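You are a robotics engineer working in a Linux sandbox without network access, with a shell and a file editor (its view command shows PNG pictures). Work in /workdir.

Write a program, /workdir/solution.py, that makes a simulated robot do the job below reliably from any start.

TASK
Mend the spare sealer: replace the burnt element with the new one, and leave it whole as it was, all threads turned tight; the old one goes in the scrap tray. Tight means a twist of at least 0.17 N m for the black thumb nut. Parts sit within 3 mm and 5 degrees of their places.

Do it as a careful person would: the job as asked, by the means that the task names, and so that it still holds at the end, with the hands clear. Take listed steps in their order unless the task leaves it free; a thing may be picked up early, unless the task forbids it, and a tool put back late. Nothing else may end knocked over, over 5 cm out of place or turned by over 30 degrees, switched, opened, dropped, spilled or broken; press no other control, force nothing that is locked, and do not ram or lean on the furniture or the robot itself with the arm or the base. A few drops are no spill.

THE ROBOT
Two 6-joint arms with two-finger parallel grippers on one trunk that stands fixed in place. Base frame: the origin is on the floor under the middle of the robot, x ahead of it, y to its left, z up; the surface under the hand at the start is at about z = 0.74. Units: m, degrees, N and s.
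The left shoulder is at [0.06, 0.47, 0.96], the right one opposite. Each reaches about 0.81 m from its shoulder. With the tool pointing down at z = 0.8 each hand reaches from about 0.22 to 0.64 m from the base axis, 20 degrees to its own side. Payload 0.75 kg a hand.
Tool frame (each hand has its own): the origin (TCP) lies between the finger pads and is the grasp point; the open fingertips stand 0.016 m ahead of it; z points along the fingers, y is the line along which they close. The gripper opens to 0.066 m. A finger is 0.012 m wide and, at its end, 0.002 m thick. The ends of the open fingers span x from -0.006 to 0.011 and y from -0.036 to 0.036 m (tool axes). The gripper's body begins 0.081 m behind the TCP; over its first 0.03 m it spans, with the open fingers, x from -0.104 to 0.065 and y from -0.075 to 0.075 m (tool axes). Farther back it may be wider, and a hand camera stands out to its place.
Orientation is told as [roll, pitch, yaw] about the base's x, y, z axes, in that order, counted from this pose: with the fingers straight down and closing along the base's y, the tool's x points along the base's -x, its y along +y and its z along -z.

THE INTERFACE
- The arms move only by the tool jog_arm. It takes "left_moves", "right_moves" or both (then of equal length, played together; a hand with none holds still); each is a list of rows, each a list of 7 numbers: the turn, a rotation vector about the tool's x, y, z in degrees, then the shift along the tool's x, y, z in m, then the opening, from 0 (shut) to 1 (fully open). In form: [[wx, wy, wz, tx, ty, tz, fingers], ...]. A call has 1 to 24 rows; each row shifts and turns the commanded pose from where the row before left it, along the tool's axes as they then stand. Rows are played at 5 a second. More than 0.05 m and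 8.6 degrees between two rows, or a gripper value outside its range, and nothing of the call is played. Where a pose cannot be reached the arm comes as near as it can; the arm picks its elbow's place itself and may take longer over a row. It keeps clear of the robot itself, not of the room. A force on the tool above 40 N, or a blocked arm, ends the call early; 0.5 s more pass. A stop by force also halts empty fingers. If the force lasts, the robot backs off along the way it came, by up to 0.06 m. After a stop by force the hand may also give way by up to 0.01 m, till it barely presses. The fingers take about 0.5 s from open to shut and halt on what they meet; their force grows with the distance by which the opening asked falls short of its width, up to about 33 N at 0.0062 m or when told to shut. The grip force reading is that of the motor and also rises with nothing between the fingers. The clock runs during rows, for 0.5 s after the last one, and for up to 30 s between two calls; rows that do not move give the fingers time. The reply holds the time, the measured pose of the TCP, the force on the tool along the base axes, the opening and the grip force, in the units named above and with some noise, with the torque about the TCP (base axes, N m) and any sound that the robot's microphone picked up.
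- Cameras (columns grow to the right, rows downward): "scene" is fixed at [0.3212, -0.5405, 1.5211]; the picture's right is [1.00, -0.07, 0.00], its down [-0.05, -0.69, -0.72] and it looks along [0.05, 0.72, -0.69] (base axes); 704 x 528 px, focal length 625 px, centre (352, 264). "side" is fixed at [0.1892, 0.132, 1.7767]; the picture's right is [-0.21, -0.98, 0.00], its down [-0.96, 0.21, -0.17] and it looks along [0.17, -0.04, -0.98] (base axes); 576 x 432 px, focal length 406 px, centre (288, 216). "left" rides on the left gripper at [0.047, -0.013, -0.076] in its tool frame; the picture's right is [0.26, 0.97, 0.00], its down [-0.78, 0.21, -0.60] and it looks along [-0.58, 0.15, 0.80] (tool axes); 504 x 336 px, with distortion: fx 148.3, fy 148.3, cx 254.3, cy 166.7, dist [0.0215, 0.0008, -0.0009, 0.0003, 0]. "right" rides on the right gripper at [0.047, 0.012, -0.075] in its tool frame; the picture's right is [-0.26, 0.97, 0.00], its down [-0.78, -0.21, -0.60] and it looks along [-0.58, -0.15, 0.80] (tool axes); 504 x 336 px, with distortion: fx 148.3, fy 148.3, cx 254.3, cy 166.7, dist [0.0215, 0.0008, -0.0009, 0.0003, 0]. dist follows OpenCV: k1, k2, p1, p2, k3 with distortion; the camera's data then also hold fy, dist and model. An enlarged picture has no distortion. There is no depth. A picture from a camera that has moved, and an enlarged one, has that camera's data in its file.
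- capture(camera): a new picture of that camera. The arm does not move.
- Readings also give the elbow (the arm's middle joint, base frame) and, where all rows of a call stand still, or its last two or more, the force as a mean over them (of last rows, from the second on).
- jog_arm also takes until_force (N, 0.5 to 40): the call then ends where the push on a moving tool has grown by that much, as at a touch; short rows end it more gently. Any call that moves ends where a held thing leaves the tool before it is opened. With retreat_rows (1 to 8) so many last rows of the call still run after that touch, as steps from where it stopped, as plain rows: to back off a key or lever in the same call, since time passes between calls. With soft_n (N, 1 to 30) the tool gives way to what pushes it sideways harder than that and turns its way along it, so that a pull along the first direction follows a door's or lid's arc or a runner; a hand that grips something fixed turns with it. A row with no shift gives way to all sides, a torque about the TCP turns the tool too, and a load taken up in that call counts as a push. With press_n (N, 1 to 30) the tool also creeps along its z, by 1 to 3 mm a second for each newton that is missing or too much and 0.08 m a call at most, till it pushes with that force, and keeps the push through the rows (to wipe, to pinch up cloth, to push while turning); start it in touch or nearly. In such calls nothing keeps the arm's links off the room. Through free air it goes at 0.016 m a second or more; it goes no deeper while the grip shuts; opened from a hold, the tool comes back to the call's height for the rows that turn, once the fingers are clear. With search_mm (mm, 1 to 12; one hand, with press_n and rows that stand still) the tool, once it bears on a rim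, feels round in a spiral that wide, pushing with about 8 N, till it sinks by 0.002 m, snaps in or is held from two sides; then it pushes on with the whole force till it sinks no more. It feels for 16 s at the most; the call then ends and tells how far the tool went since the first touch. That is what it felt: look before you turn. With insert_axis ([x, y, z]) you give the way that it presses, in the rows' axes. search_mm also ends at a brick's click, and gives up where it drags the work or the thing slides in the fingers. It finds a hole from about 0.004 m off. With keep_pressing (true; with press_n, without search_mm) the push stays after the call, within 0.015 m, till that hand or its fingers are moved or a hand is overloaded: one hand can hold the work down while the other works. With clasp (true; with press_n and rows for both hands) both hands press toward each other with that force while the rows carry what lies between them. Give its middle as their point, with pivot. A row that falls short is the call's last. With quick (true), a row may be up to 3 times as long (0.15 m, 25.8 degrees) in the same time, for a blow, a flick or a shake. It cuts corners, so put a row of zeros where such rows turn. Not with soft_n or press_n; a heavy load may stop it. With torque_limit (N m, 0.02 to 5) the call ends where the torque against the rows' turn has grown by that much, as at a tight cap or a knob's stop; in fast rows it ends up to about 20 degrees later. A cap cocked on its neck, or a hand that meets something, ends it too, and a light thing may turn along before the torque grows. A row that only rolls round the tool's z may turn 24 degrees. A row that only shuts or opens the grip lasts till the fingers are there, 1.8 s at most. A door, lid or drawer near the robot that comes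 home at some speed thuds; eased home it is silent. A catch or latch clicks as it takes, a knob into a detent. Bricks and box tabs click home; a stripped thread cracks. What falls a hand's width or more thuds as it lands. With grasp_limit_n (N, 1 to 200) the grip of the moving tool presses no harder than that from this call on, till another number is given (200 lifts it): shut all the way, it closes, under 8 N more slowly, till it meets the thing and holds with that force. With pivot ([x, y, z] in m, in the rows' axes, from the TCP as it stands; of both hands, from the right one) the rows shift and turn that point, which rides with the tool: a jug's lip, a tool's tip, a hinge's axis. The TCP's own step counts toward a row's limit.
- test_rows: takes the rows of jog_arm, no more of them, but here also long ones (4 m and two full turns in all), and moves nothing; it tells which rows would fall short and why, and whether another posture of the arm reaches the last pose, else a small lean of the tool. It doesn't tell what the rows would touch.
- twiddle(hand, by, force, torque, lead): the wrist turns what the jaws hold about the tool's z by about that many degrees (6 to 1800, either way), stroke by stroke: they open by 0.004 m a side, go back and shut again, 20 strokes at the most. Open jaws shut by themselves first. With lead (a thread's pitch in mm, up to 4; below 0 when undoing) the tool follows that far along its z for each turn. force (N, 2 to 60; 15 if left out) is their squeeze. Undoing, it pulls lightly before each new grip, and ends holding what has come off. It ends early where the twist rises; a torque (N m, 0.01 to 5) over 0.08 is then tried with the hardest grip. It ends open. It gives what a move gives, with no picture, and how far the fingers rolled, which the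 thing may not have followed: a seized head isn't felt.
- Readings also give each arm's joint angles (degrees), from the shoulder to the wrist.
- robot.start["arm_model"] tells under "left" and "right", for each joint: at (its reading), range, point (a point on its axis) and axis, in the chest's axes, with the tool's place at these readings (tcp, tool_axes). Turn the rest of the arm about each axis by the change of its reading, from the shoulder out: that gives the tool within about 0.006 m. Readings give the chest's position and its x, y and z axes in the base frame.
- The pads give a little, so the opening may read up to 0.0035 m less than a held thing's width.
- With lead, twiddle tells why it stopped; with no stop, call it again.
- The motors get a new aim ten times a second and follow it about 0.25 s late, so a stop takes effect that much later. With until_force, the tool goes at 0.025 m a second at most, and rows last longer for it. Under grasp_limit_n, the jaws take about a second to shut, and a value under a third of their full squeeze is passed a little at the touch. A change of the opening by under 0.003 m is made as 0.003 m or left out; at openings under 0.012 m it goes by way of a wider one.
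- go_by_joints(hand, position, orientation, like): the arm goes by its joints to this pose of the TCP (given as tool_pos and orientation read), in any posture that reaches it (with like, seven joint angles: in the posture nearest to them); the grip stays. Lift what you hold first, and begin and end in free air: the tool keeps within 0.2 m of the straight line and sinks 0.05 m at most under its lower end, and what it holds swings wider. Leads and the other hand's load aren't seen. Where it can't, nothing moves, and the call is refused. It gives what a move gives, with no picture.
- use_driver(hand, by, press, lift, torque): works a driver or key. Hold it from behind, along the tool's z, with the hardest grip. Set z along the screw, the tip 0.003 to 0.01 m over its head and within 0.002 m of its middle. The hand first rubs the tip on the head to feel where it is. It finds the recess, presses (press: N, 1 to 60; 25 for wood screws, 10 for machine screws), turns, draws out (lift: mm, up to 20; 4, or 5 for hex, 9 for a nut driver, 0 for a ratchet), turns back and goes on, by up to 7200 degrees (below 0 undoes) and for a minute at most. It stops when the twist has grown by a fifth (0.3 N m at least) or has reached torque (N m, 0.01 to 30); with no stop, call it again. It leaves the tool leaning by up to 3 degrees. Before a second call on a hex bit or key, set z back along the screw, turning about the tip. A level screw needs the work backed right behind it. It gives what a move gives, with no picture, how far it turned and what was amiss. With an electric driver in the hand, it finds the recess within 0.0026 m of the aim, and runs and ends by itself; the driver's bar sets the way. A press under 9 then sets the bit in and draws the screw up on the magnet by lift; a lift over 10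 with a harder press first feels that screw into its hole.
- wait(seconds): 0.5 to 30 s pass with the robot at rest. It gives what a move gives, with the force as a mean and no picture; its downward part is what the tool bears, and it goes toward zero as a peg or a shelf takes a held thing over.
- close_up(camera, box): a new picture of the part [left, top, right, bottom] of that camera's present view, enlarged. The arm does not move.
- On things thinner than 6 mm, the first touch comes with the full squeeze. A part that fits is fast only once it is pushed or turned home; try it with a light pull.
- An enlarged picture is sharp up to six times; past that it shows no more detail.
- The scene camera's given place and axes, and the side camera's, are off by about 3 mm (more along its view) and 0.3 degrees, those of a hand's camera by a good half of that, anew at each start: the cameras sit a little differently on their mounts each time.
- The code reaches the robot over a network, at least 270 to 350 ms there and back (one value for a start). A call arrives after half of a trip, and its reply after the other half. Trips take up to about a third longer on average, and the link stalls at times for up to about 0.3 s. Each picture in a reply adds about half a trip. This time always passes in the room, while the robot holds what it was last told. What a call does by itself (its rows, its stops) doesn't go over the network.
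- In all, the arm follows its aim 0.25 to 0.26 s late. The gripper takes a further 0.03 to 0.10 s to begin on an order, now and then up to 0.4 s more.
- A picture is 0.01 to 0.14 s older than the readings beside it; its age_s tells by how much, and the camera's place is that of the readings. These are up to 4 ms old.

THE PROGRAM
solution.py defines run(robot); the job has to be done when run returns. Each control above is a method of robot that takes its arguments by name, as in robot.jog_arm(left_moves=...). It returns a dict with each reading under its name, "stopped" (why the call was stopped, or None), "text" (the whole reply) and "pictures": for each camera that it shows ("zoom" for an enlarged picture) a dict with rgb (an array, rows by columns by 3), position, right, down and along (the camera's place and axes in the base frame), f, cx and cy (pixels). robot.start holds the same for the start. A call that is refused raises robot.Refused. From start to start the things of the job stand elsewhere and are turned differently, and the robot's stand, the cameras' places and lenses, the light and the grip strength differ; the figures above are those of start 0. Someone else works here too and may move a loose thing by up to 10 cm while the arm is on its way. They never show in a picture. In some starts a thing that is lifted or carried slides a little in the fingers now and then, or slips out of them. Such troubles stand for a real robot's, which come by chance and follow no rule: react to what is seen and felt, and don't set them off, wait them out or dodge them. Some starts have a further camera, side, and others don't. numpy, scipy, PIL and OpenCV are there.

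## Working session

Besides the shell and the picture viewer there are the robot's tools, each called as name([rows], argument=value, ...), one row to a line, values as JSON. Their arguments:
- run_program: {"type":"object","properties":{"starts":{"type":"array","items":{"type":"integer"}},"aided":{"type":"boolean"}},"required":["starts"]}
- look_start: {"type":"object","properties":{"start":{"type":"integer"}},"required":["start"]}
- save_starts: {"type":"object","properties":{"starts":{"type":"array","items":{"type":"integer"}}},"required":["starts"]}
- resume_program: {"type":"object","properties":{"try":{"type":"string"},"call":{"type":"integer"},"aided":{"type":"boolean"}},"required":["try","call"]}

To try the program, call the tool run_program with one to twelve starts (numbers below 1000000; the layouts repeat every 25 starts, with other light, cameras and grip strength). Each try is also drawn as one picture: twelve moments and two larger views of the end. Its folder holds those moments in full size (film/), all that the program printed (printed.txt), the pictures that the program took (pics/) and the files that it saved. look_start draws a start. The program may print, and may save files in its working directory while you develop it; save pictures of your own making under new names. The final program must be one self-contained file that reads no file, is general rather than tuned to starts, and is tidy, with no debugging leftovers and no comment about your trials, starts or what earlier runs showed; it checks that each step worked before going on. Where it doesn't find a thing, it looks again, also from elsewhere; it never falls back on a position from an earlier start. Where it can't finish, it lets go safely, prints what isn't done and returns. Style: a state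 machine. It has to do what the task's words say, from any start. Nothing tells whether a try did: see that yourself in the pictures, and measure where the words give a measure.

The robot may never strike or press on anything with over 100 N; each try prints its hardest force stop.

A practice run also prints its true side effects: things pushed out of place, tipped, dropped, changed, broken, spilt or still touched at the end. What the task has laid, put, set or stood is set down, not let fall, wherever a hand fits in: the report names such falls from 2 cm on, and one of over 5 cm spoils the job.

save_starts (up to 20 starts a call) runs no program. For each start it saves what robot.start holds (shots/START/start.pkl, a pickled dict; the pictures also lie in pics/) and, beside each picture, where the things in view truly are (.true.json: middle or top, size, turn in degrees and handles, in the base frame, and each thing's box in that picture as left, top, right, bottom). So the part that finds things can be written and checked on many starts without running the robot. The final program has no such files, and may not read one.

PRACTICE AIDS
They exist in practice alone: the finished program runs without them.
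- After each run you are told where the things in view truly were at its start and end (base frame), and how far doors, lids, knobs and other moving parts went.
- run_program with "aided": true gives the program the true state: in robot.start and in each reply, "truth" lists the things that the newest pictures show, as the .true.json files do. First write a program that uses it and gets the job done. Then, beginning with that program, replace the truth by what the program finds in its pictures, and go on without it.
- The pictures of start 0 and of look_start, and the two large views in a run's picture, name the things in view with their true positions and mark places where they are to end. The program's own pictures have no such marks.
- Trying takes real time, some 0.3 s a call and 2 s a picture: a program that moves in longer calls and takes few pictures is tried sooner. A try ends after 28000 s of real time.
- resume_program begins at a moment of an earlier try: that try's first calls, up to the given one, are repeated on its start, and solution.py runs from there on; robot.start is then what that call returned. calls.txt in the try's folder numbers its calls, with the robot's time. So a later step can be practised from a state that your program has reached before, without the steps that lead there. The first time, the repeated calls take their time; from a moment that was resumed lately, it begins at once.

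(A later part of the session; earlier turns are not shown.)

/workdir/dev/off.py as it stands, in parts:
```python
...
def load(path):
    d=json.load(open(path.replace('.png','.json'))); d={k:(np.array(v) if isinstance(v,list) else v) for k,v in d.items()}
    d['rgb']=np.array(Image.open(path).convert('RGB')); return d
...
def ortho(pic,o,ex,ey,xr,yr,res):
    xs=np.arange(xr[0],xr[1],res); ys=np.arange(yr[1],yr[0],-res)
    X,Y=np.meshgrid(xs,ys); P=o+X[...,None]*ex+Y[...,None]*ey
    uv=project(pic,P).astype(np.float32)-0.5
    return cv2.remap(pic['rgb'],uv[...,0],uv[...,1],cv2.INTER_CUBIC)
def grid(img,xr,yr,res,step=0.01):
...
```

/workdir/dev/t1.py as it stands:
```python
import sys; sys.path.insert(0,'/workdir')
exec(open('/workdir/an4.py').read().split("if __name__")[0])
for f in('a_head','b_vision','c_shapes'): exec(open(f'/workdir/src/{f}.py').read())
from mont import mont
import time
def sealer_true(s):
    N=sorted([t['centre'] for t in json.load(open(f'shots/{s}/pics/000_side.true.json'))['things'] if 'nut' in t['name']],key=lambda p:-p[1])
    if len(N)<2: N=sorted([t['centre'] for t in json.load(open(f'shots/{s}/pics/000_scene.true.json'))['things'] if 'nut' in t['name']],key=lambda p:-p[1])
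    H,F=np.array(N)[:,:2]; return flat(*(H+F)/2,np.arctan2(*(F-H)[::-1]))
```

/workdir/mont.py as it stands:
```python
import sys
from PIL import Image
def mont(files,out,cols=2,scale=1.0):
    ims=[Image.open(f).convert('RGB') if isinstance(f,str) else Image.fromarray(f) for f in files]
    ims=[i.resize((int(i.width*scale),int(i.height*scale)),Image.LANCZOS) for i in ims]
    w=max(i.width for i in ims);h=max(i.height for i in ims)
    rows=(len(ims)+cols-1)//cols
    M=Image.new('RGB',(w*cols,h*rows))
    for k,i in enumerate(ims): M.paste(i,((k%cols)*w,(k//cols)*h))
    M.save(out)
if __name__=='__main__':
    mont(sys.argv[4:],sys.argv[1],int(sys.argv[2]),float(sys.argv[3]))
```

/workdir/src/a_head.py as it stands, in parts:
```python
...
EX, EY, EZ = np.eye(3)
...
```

View /tmp/a.png

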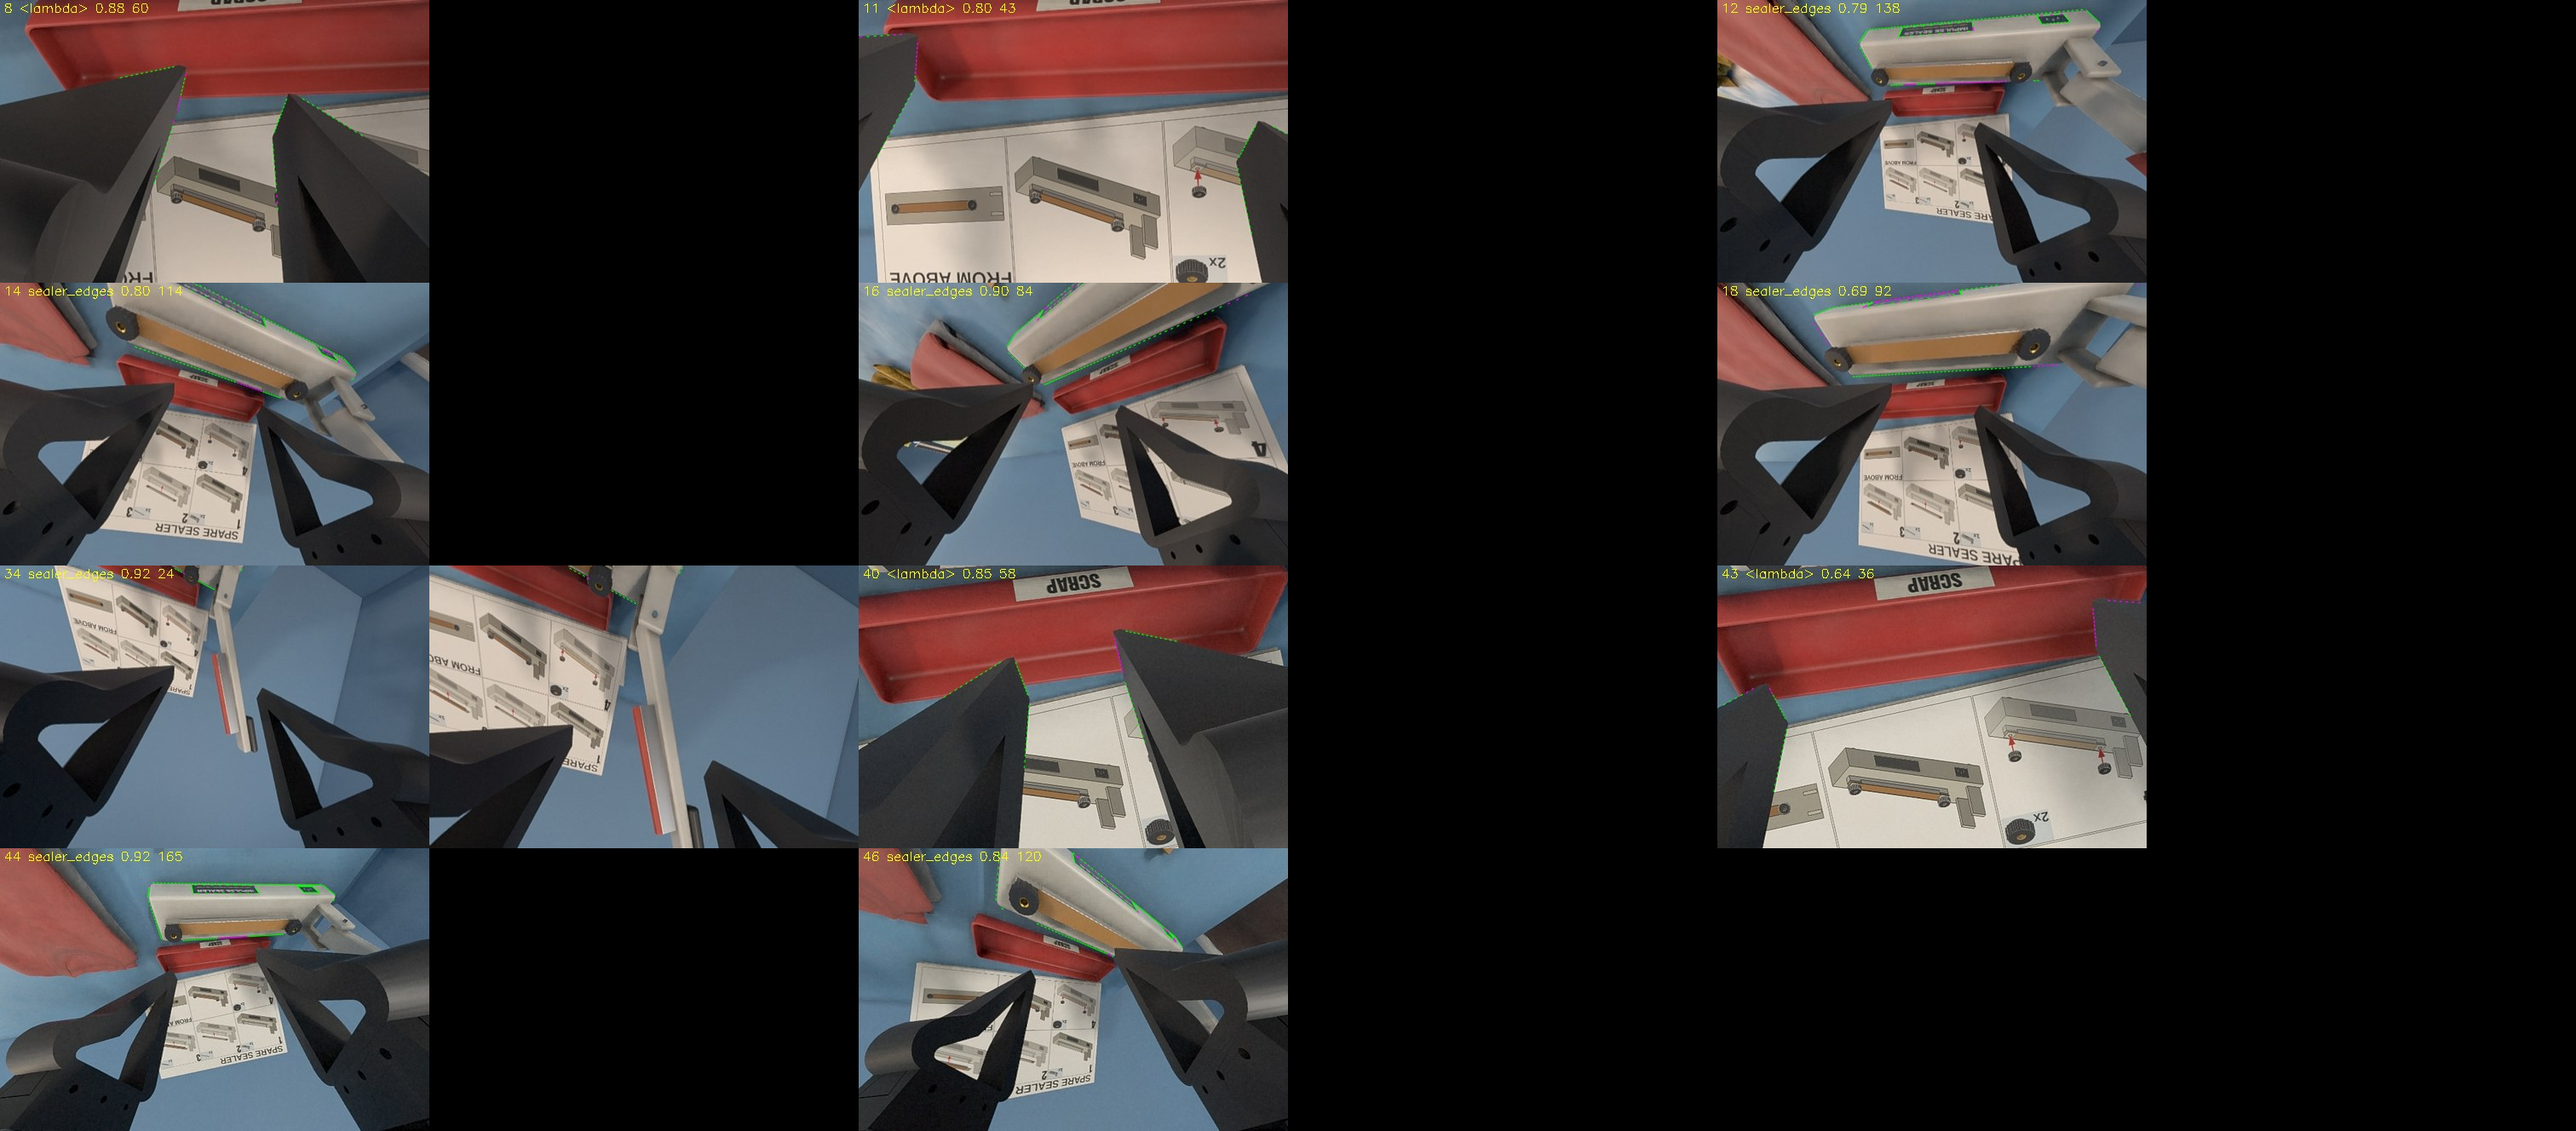

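```bash
cd /workdir && cat > an17.py <<'E'
exec(open('dev/t1.py').read())
T,ns=pickle.load(open('runs/011_start0/side.pkl','rb')); print(T[:3,3],ns); ims=[]
for n,y in((ns[0],-.006),(ns[1],-.006),(ns[1],-.015)):
    pic=load(f'runs/011_start0/pics/{n:03d}_zoom.png'); pic.update(position=T[:3,3],right=T[:3,0],down=T[:3,1],along=T[:3,2])
    xr,yr=(-.31,-.07),(0.04,.38)
    ims.append(grid(ortho(pic,np.array([0,y,0]),EX,EZ,xr,yr,.0005),xr,yr,.0005,.02))
mont(ims,'/tmp/a.png',3)
E
python3 an17.py
```

```text
[-0.1111 -0.2328  0.2771] [34, 35]Traceback (most recent call last):
  File "/workdir/an17.py", line 4, in <module>
    pic=load(f'runs/011_start0/pics/{n:03d}_zoom.png'); pic.update(position=T[:3,3],right=T[:3,0],down=T[:3,1],along=T[:3,2])
  File "<string>", line 5, in load
FileNotFoundError: [Errno 2] No such file or directory: 'runs/011_start0/pics/034_zoom.json'
```

View /tmp/a.png

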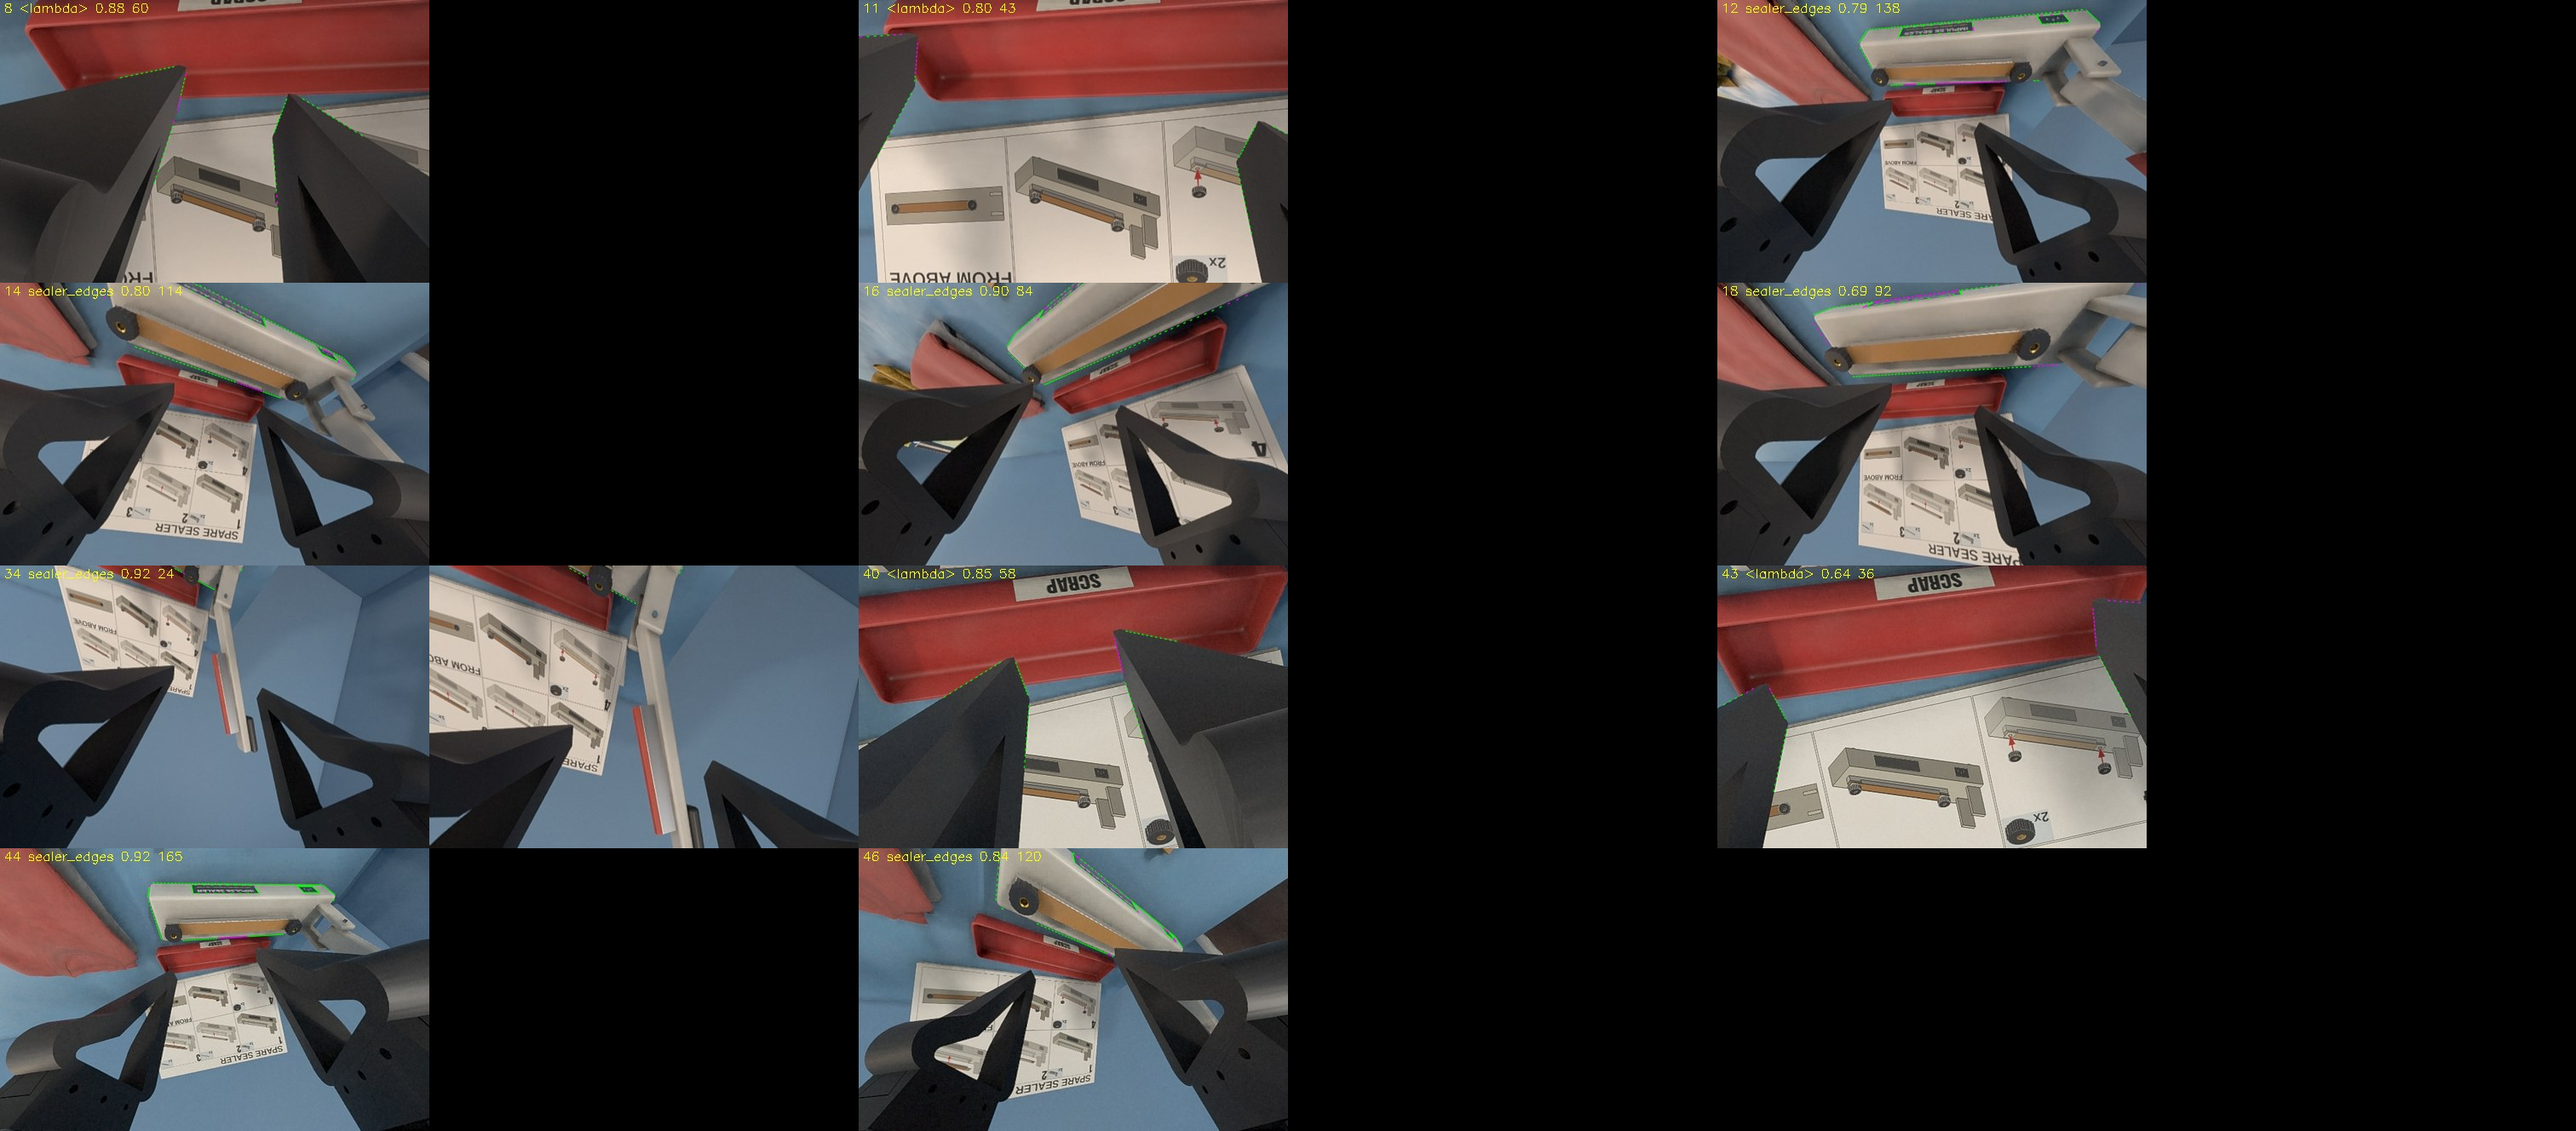

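```bash
cd /workdir && rm -f /tmp/a.png; ls runs/011_start0/pics | grep png | tr '\n' ' '; sed -n '30,38p' runs/011_start0/calls.txt; cat >> dev/t1.py <<'E'
if os.path.exists('/tmp/a.png'): os.remove('/tmp/a.png')
def picfile(run,n):
    """picture taken at my call number n"""
    log=pickle.load(open(run+'/log.pkl','rb'))[0]; ns=[l[0] for l in log if l[1]=='close_up']
    fs=sorted(glob.glob(run+'/pics/*_zoom.png'),key=lambda f:int(os.path.basename(f).split('_')[0])); return fs[ns.index(n)]
E
sed -i "s|f'runs/011_start0/pics/{n:03d}_zoom.png'|picfile('runs/011_start0',n)|" an17.py; python3 an17.py
```

```text
000_left.png 000_right.png 000_scene.png 000_side.png 004_zoom.png 005_zoom.png 010_zoom.png 014_zoom.png 015_zoom.png 017_zoom.png 020_zoom.png 022_zoom.png 042_zoom.png 043_zoom.png 049_zoom.png 053_zoom.png 054_zoom.png 056_zoom.png 30 40.8 s jog_arm
31 42.0 s jog_arm
32 43.4 s jog_arm
33 46.8 s jog_arm
34 47.1 s close_up
35 47.5 s close_up
36 51.5 s jog_arm
37 55.6 s jog_arm
38 56.9 s jog_arm
[-0.1111 -0.2328  0.2771] [34, 35]
```

View /tmp/a.png

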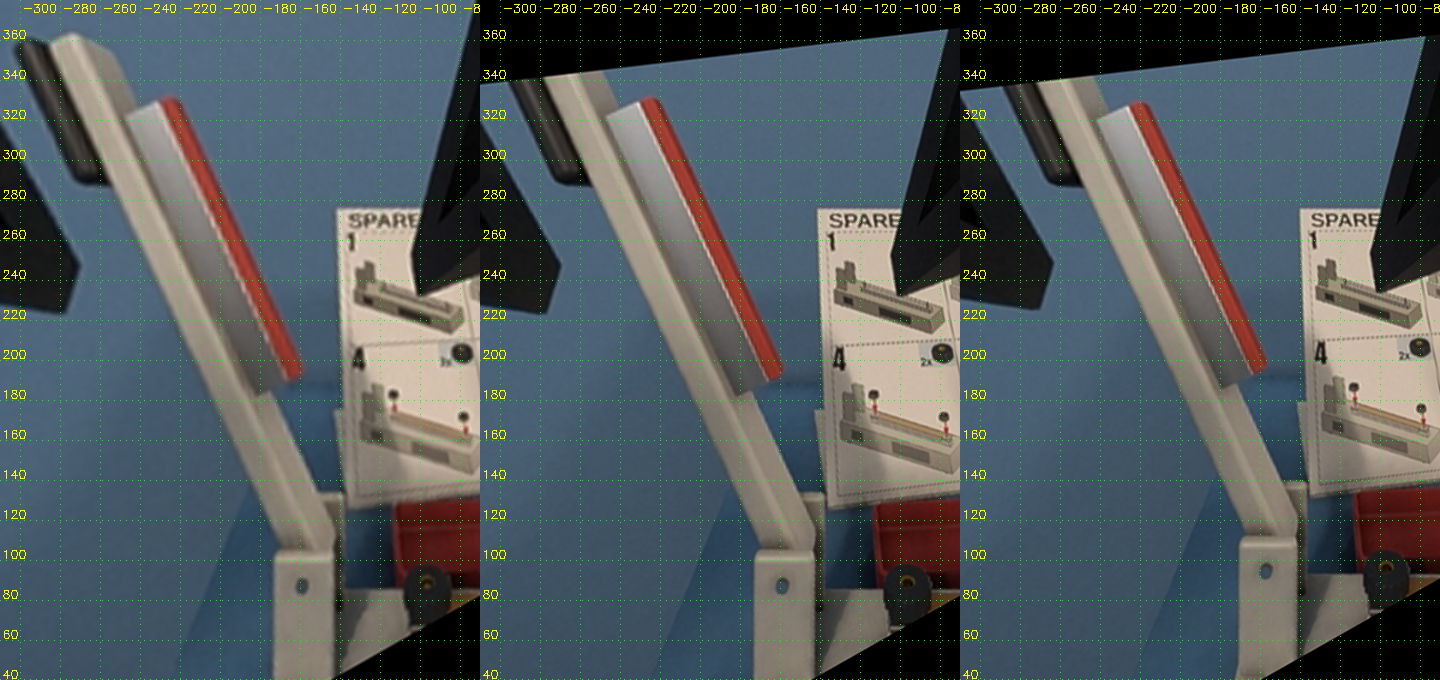

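```bash
cd /workdir && ls && ls src dev runs && cat src/a_head.py src/b_vision.py
```

```text
D.pkl
an1.py
an10.py
an11.py
an12.py
an13.py
an14.py
an15.py
an16.py
an17.py
an2.py
an3.py
an4.py
an5.py
an6.py
an6b.py
an8.py
an9.py
dev
lay.py
mont.py
pics
plot.py
res7.pkl
runs
shots
solution.py
src
start0
dev:
base.py
cal.py
debug.py
e1.py
e2.py
e3.py
e4.py
e5.py
e6.py
e7.py
e8.py
e9.py
kin.py
off.py
t1.py
vis.py

runs:
002_start0
003_start0
004_start4
004_start9
005_start4
006_start4
007_start1
007_start11
007_start5
007_start7
008_start0
008_start1
008_start11
008_start5
009_start0
009_start5
010_start0
011_start0
011_start11
011_start4

src:
a_head.py
b_vision.py
c_shapes.py
d_arm.py
"""Mend the spare sealer: nuts off, cover off, change the element, cover on, nuts tight."""
import cv2
import numpy as np
from scipy.spatial.transform import Rotation

MM, DEG = 0.001, np.pi / 180
EX, EY, EZ = np.eye(3)
TABLE = 0.74
HANDS = ("left", "right")


class Trouble(Exception):
    """A step did not work; the state machine decides what to do about it."""


# ---------------------------------------------------------------- rigid motions

def unit(v):
    v = np.asarray(v, float)
    return v / (np.linalg.norm(v, axis=-1, keepdims=True) + 1e-12)


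def turn(w):
    return cv2.Rodrigues(np.asarray(w, float))[0]


def frame(R=np.eye(3), p=(0, 0, 0)):
    T = np.eye(4)
    T[:3, :3], T[:3, 3] = R, p
    return T


def shift(x=0.0, y=0.0, z=0.0):
    return frame(p=(x, y, z))


def spin(w, about=(0, 0, 0)):
    R = turn(w)
    return frame(R, about - R @ about)


def twist(x):
    return frame(turn(x[3:]), x[:3])


def untwist(T):
    return np.r_[T[:3, 3], Rotation.from_matrix(T[:3, :3]).as_rotvec()]


def flat(x, y, yaw, z=TABLE):
    return frame(turn(EZ * yaw), (x, y, z))


def inv(T):
    return frame(T[:3, :3].T, -T[:3, :3].T @ T[:3, 3])


def apply(T, P):
    return np.asarray(P) @ T[:3, :3].T + T[:3, 3]


def heading(T):
    return np.arctan2(T[1, 0], T[0, 0])


def tilt(T):
    return np.arccos(np.clip(T[2, 2], -1, 1))


def gap(A, B):
    return np.linalg.norm(A[:3, 3] - B[:3, 3])


def between(A, B, step, angle):
    """Poses on the straight way from A to B, B included."""
    d = untwist(inv(A) @ B)
    n = int(np.ceil(max(np.linalg.norm(d[:3]) / step, np.linalg.norm(d[3:]) / angle, 1)))
    return [A @ twist(d * (i + 1) / n) for i in range(n)]


def pointing_down(p, yaw, lean=0.0, grip=(0, 0, 0)):
    """Tool pose with its point grip at p, its x toward yaw and the wrist leant toward that side."""
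    R = turn(EZ * yaw) @ turn(EY * lean) @ np.diag([1.0, -1, -1])
    return frame(R, p - R @ grip)


# ---------------------------------------------------------------- pictures

LUM, WARM, SAT, GOLD = np.eye(4)
WHITE, ORANGE, RED, WOOD, BLUE, BLACK = range(6)
HUES = np.array([(0.1, 0.08), (0.85, 0.5), (1.05, 0.06), (0.66, 0.4), (-0.52, -0.2)])


class View:
    """One undistorted picture, with the maps that edges and colours are read from."""

    def __init__(self, pic):
        self.rgb = np.asarray(pic["rgb"])
        self.f, self.c = pic["f"], np.array([pic["cx"], pic["cy"]]) - 0.5
        axes = np.array([pic["right"], pic["down"], pic["along"]]).T
        self.pose = frame(Rotation.from_matrix(axes).as_matrix(), pic["position"])
        self.size = np.array(self.rgb.shape[1::-1])
        r, g, b = cv2.split(np.log(cv2.GaussianBlur(self.rgb.astype(np.float32), (0, 0), 0.7) + 12))
        self.maps = cv2.merge([(r + g + b) / 3, r - b, np.hypot(r - b, 1.15 * (g - (r + b) / 2)), g - b])
        self.clear = np.ones(self.rgb.shape[:2], np.uint8)

    def pixels(self, P):
        return P[..., :2] / np.maximum(P[..., 2:], MM) * self.f + self.c

    def hide(self, P, margin=2):
        """Leave out what the convex hull of these points (camera frame) covers."""
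        hull = cv2.convexHull(np.clip(self.pixels(P), -2e4, 2e4).round().astype(np.int32))
        cv2.fillConvexPoly(self.clear, hull, 0)
        cv2.polylines(self.clear, [hull], True, 0, 2 * margin)

    def sees(self, uv, margin=2):
        inside = ((uv > margin) & (uv < self.size - 1 - margin)).all(-1)
        i = np.clip(uv, 0, self.size - 1).astype(int)
        return inside & (self.clear[i[..., 1], i[..., 0]] > 0)

    def at(self, uv):
        uv = uv.astype(np.float32)
        return cv2.remap(self.maps, uv[..., 0], uv[..., 1], cv2.INTER_LINEAR, borderMode=cv2.BORDER_REPLICATE)

    def colours(self, P):
        """For world points (rows by columns): how much each colour shows there, from -1 to 1; 0 if unseen."""
        P = apply(inv(self.pose), P)
        uv = self.pixels(P)
        m = self.at(uv)
        light = np.clip((m[..., 0] - np.percentile(self.maps[::4, ::4, 0], 85) + 1.0) / 0.3, 0, 1)
        off = np.hypot(m[..., 1, None] - HUES[:, 0], 1.5 * (m[..., 3, None] - HUES[:, 1]))
        score = np.clip((0.45 - off) / 0.2, 0, 1)
        black = score[..., WHITE] * (1 - light)
        score[..., WHITE] *= light
        return np.dstack([(2 * score - 1) * (1 - black)[..., None], 2 * black - 1]) * (self.sees(uv) & (P[..., 2] > 0.02))[..., None]


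def spots(xs, ys, z, colour, weight=1.0):
    """Rows of: point, the colour that it has (weight above 0) or has not, weight."""
    return np.array([(x * MM, y * MM, z * MM, colour, weight) for x in xs for y in ys])


def locate(views, pattern, centre, span, yaws, base=TABLE, step=4 * MM):
    """The level pose near centre at which a colour pattern suits the views best, and its score (1 at most)."""
    pad, n = int(0.21 / step), (np.array(span) / step).astype(int)
    x, y = np.meshgrid(*[centre[k] + step * np.arange(-n[k] - pad, n[k] + pad + 1) for k in (0, 1)], indexing="ij")
    layers, best = {}, (None, -1.0)
    for yaw in yaws:
        T = flat(centre[0], centre[1], yaw, base)
        total, weight = np.zeros(2 * n + 1, np.float32), 0.0
        for k, view in enumerate(views):
            S = pattern(apply(inv(T), view.pose[:3, 3]))
            cells = (S[:, :3] @ T[:2, :3].T / step).round().astype(int) + pad
            for (i, j), (z, colour, w) in zip(cells, S[:, 2:]):
                if (k, z) not in layers:
                    layers[k, z] = view.colours(np.dstack([x, y, 0 * x + base + z])).transpose(2, 0, 1).copy()
                total += w * layers[k, z][int(colour), i:i + total.shape[0], j:j + total.shape[1]]
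            weight += np.abs(S[:, 4]).sum()
        total = cv2.GaussianBlur(total, (0, 0), 0.7) / weight
        i, j = np.unravel_index(total.argmax(), total.shape)
        if total[i, j] > best[1]:
            best = flat(x[i + pad, 0], y[0, j + pad], yaw, base), float(total[i, j])
    return best


def edge(P, tangent, out, rise, weight=1.0):
    """Rows of: point, tangent, outward direction, the map that rises outward, weight."""
    parts = ((tangent, 3), (out, 3), (rise, 4), (weight, 1))
    return np.hstack([P] + [np.broadcast_to(v, (len(P), k)) for v, k in parts])


def line(a, b, out, rise, n, weight=1.0):
    a, b = np.array(a, float) * MM, np.array(b, float) * MM
    return edge(a + ((np.arange(n) + 0.5) / n)[:, None] * (b - a), unit(b - a), out, rise, weight)


def arc(centre, r, rise, n, mid=0.0, half=np.pi, weight=1.0):
    a = mid + half * ((np.arange(n) + 0.5) * 2 / n - 1)
    out = np.c_[np.cos(a), np.sin(a), 0 * a]
    return edge((np.array(centre) + r * out) * MM, np.cross(EZ, out), out, rise, weight)


def outline(box, r, eye, rise, pitch):
    """The silhouette of a box with edges rounded by r (mm), as seen from eye."""
    ends, rows = np.array(box, float) + [[r], [-r]], []
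    for k, axis in enumerate(np.eye(3)):
        i, j = (k + 1) % 3, (k + 2) % 3
        for si, sj, s in np.ndindex(2, 2, 2):
            a = ends[0].copy()
            a[i], a[j] = ends[si, i], ends[sj, j]
            d = (eye / MM - a) * (1 - axis)
            sine = min(1.0, r / np.linalg.norm(d))
            n = (2 * s - 1) * np.cross(axis, unit(d)) * np.sqrt(1 - sine ** 2) + unit(d) * sine
            if n[i] * (si - 0.5) >= 0 and n[j] * (sj - 0.5) >= 0:
                length = ends[1, k] - ends[0, k]
                rows.append(line(a + r * n, a + r * n + axis * length, n, rise, max(2, round(length / pitch))))
    return np.vstack(rows)


def unhidden(rows, eye, boxes):
    """The rows whose points lie behind none of the boxes (mm), as seen from eye."""
    d = rows[:, :3] - eye + 1e-9
    for lo, hi in np.array(boxes) * MM:
        t0, t1 = (lo - eye) / d, (hi - eye) / d
        near, far = np.minimum(t0, t1).max(1), np.maximum(t0, t1).min(1)
        keep = ~((near < far) & (near < 1) & (far > 0))
        rows, d = rows[keep], d[keep]
    return rows


def match(view, T, E, reach, floor=0.09):
    """Seek each model edge within reach pixels along its normal: edges in view, places, normals, found."""
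    P = apply(T, E[:, :3])
    uv = view.pixels(P)
    seen = (P[:, 2] > 0.02) & view.sees(uv)
    E, P, uv = E[seen], P[seen], uv[seen]
    if not len(E):
        return E, uv, uv, np.zeros(0, bool)
    t = unit(view.pixels(P + 1e-4 * E[:, 3:6] @ T[:3, :3].T) - uv)
    n = np.c_[t[:, 1], -t[:, 0]]
    n *= np.sign((n * (view.pixels(P + 1e-4 * E[:, 6:9] @ T[:3, :3].T) - uv)).sum(1) + 1e-12)[:, None]
    s = np.arange(-reach - 2, reach + 3)
    at = uv[:, None] + s[None, :, None] * n[:, None]
    level = (sum(view.at(at + k * t[:, None]) for k in (-2, 0, 2)) * E[:, None, 9:13]).sum(-1) / 3
    slope = np.where(view.sees(at[:, 1:-1], 0), level[:, 2:] - level[:, :-2], 0)
    mid, s = slope[:, 1:-1], s[2:-2]
    peaks = np.where((mid >= slope[:, :-2]) & (mid >= slope[:, 2:]), mid, 0)
    i, k = np.arange(len(E)), (peaks * (1 - 0.5 * (s / reach) ** 2)).argmax(1)
    a, b, c = slope[i, k], slope[i, k + 1], slope[i, k + 2]
    off = s[k] + np.clip(0.5 * (c - a) / np.maximum(2 * b - a - c, 1e-6), -0.5, 0.5)
    return E, uv + off[:, None] * n, n, peaks[i, k] > floor


class Fit:
    """The pose of an edge model in views of one camera place, from a guess T with covariance prior."""

    def __init__(self, views, T, model, prior, reach=8):
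        self.T, self.cov, self.step = T, prior, np.zeros(6)
        weight = np.linalg.inv(prior)
        for wide in [r for r in (20, 13, 8, 5, 3) if r <= reach] + [2, 2]:
            E = model(inv(self.T)[:3, 3])
            found = [(v, max(2, round(wide * np.sqrt(v.f / 200)))) for v in views]
            found = [(v, r) + match(v, self.T, E, r) for v, r in found]
            for _ in range(4):
                A, g, self.hits, self.seen = weight.copy(), weight @ self.step, 0.0, 0.0
                for v, r, e, uv, n, ok in found:
                    self.seen += e[:, 13].sum()
                    e, uv, n = e[ok], uv[ok], n[ok]
                    P = apply(self.T, e[:, :3])
                    miss = ((v.pixels(P) - uv) * n).sum(1)
                    d = v.f / P[:, 2:] * np.c_[n, -(n * P[:, :2]).sum(1) / P[:, 2]] @ self.T[:3, :3]
                    J = np.c_[d, np.cross(e[:, :3], d)]
                    w = e[:, 13] / (1 + (miss / (0.4 * r)) ** 2) ** 2 / (0.4 * r) ** 2
                    A, g = A + J.T @ (J * w[:, None]), g + J.T @ (w * miss)
                    self.hits += e[np.abs(miss) < 1.0, 13].sum()
                self.cov = np.linalg.inv(A)
                self.T = self.T @ twist(-self.cov @ g)
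                self.step = untwist(inv(T) @ self.T)
        self.share = self.hits / max(self.seen, 1.0)


def spread(x, y, z, roll, pitch, yaw):
    """A pose covariance from standard deviations in mm and degrees."""
    return np.diag(np.array([x * MM, y * MM, z * MM, roll * DEG, pitch * DEG, yaw * DEG]) ** 2)
```

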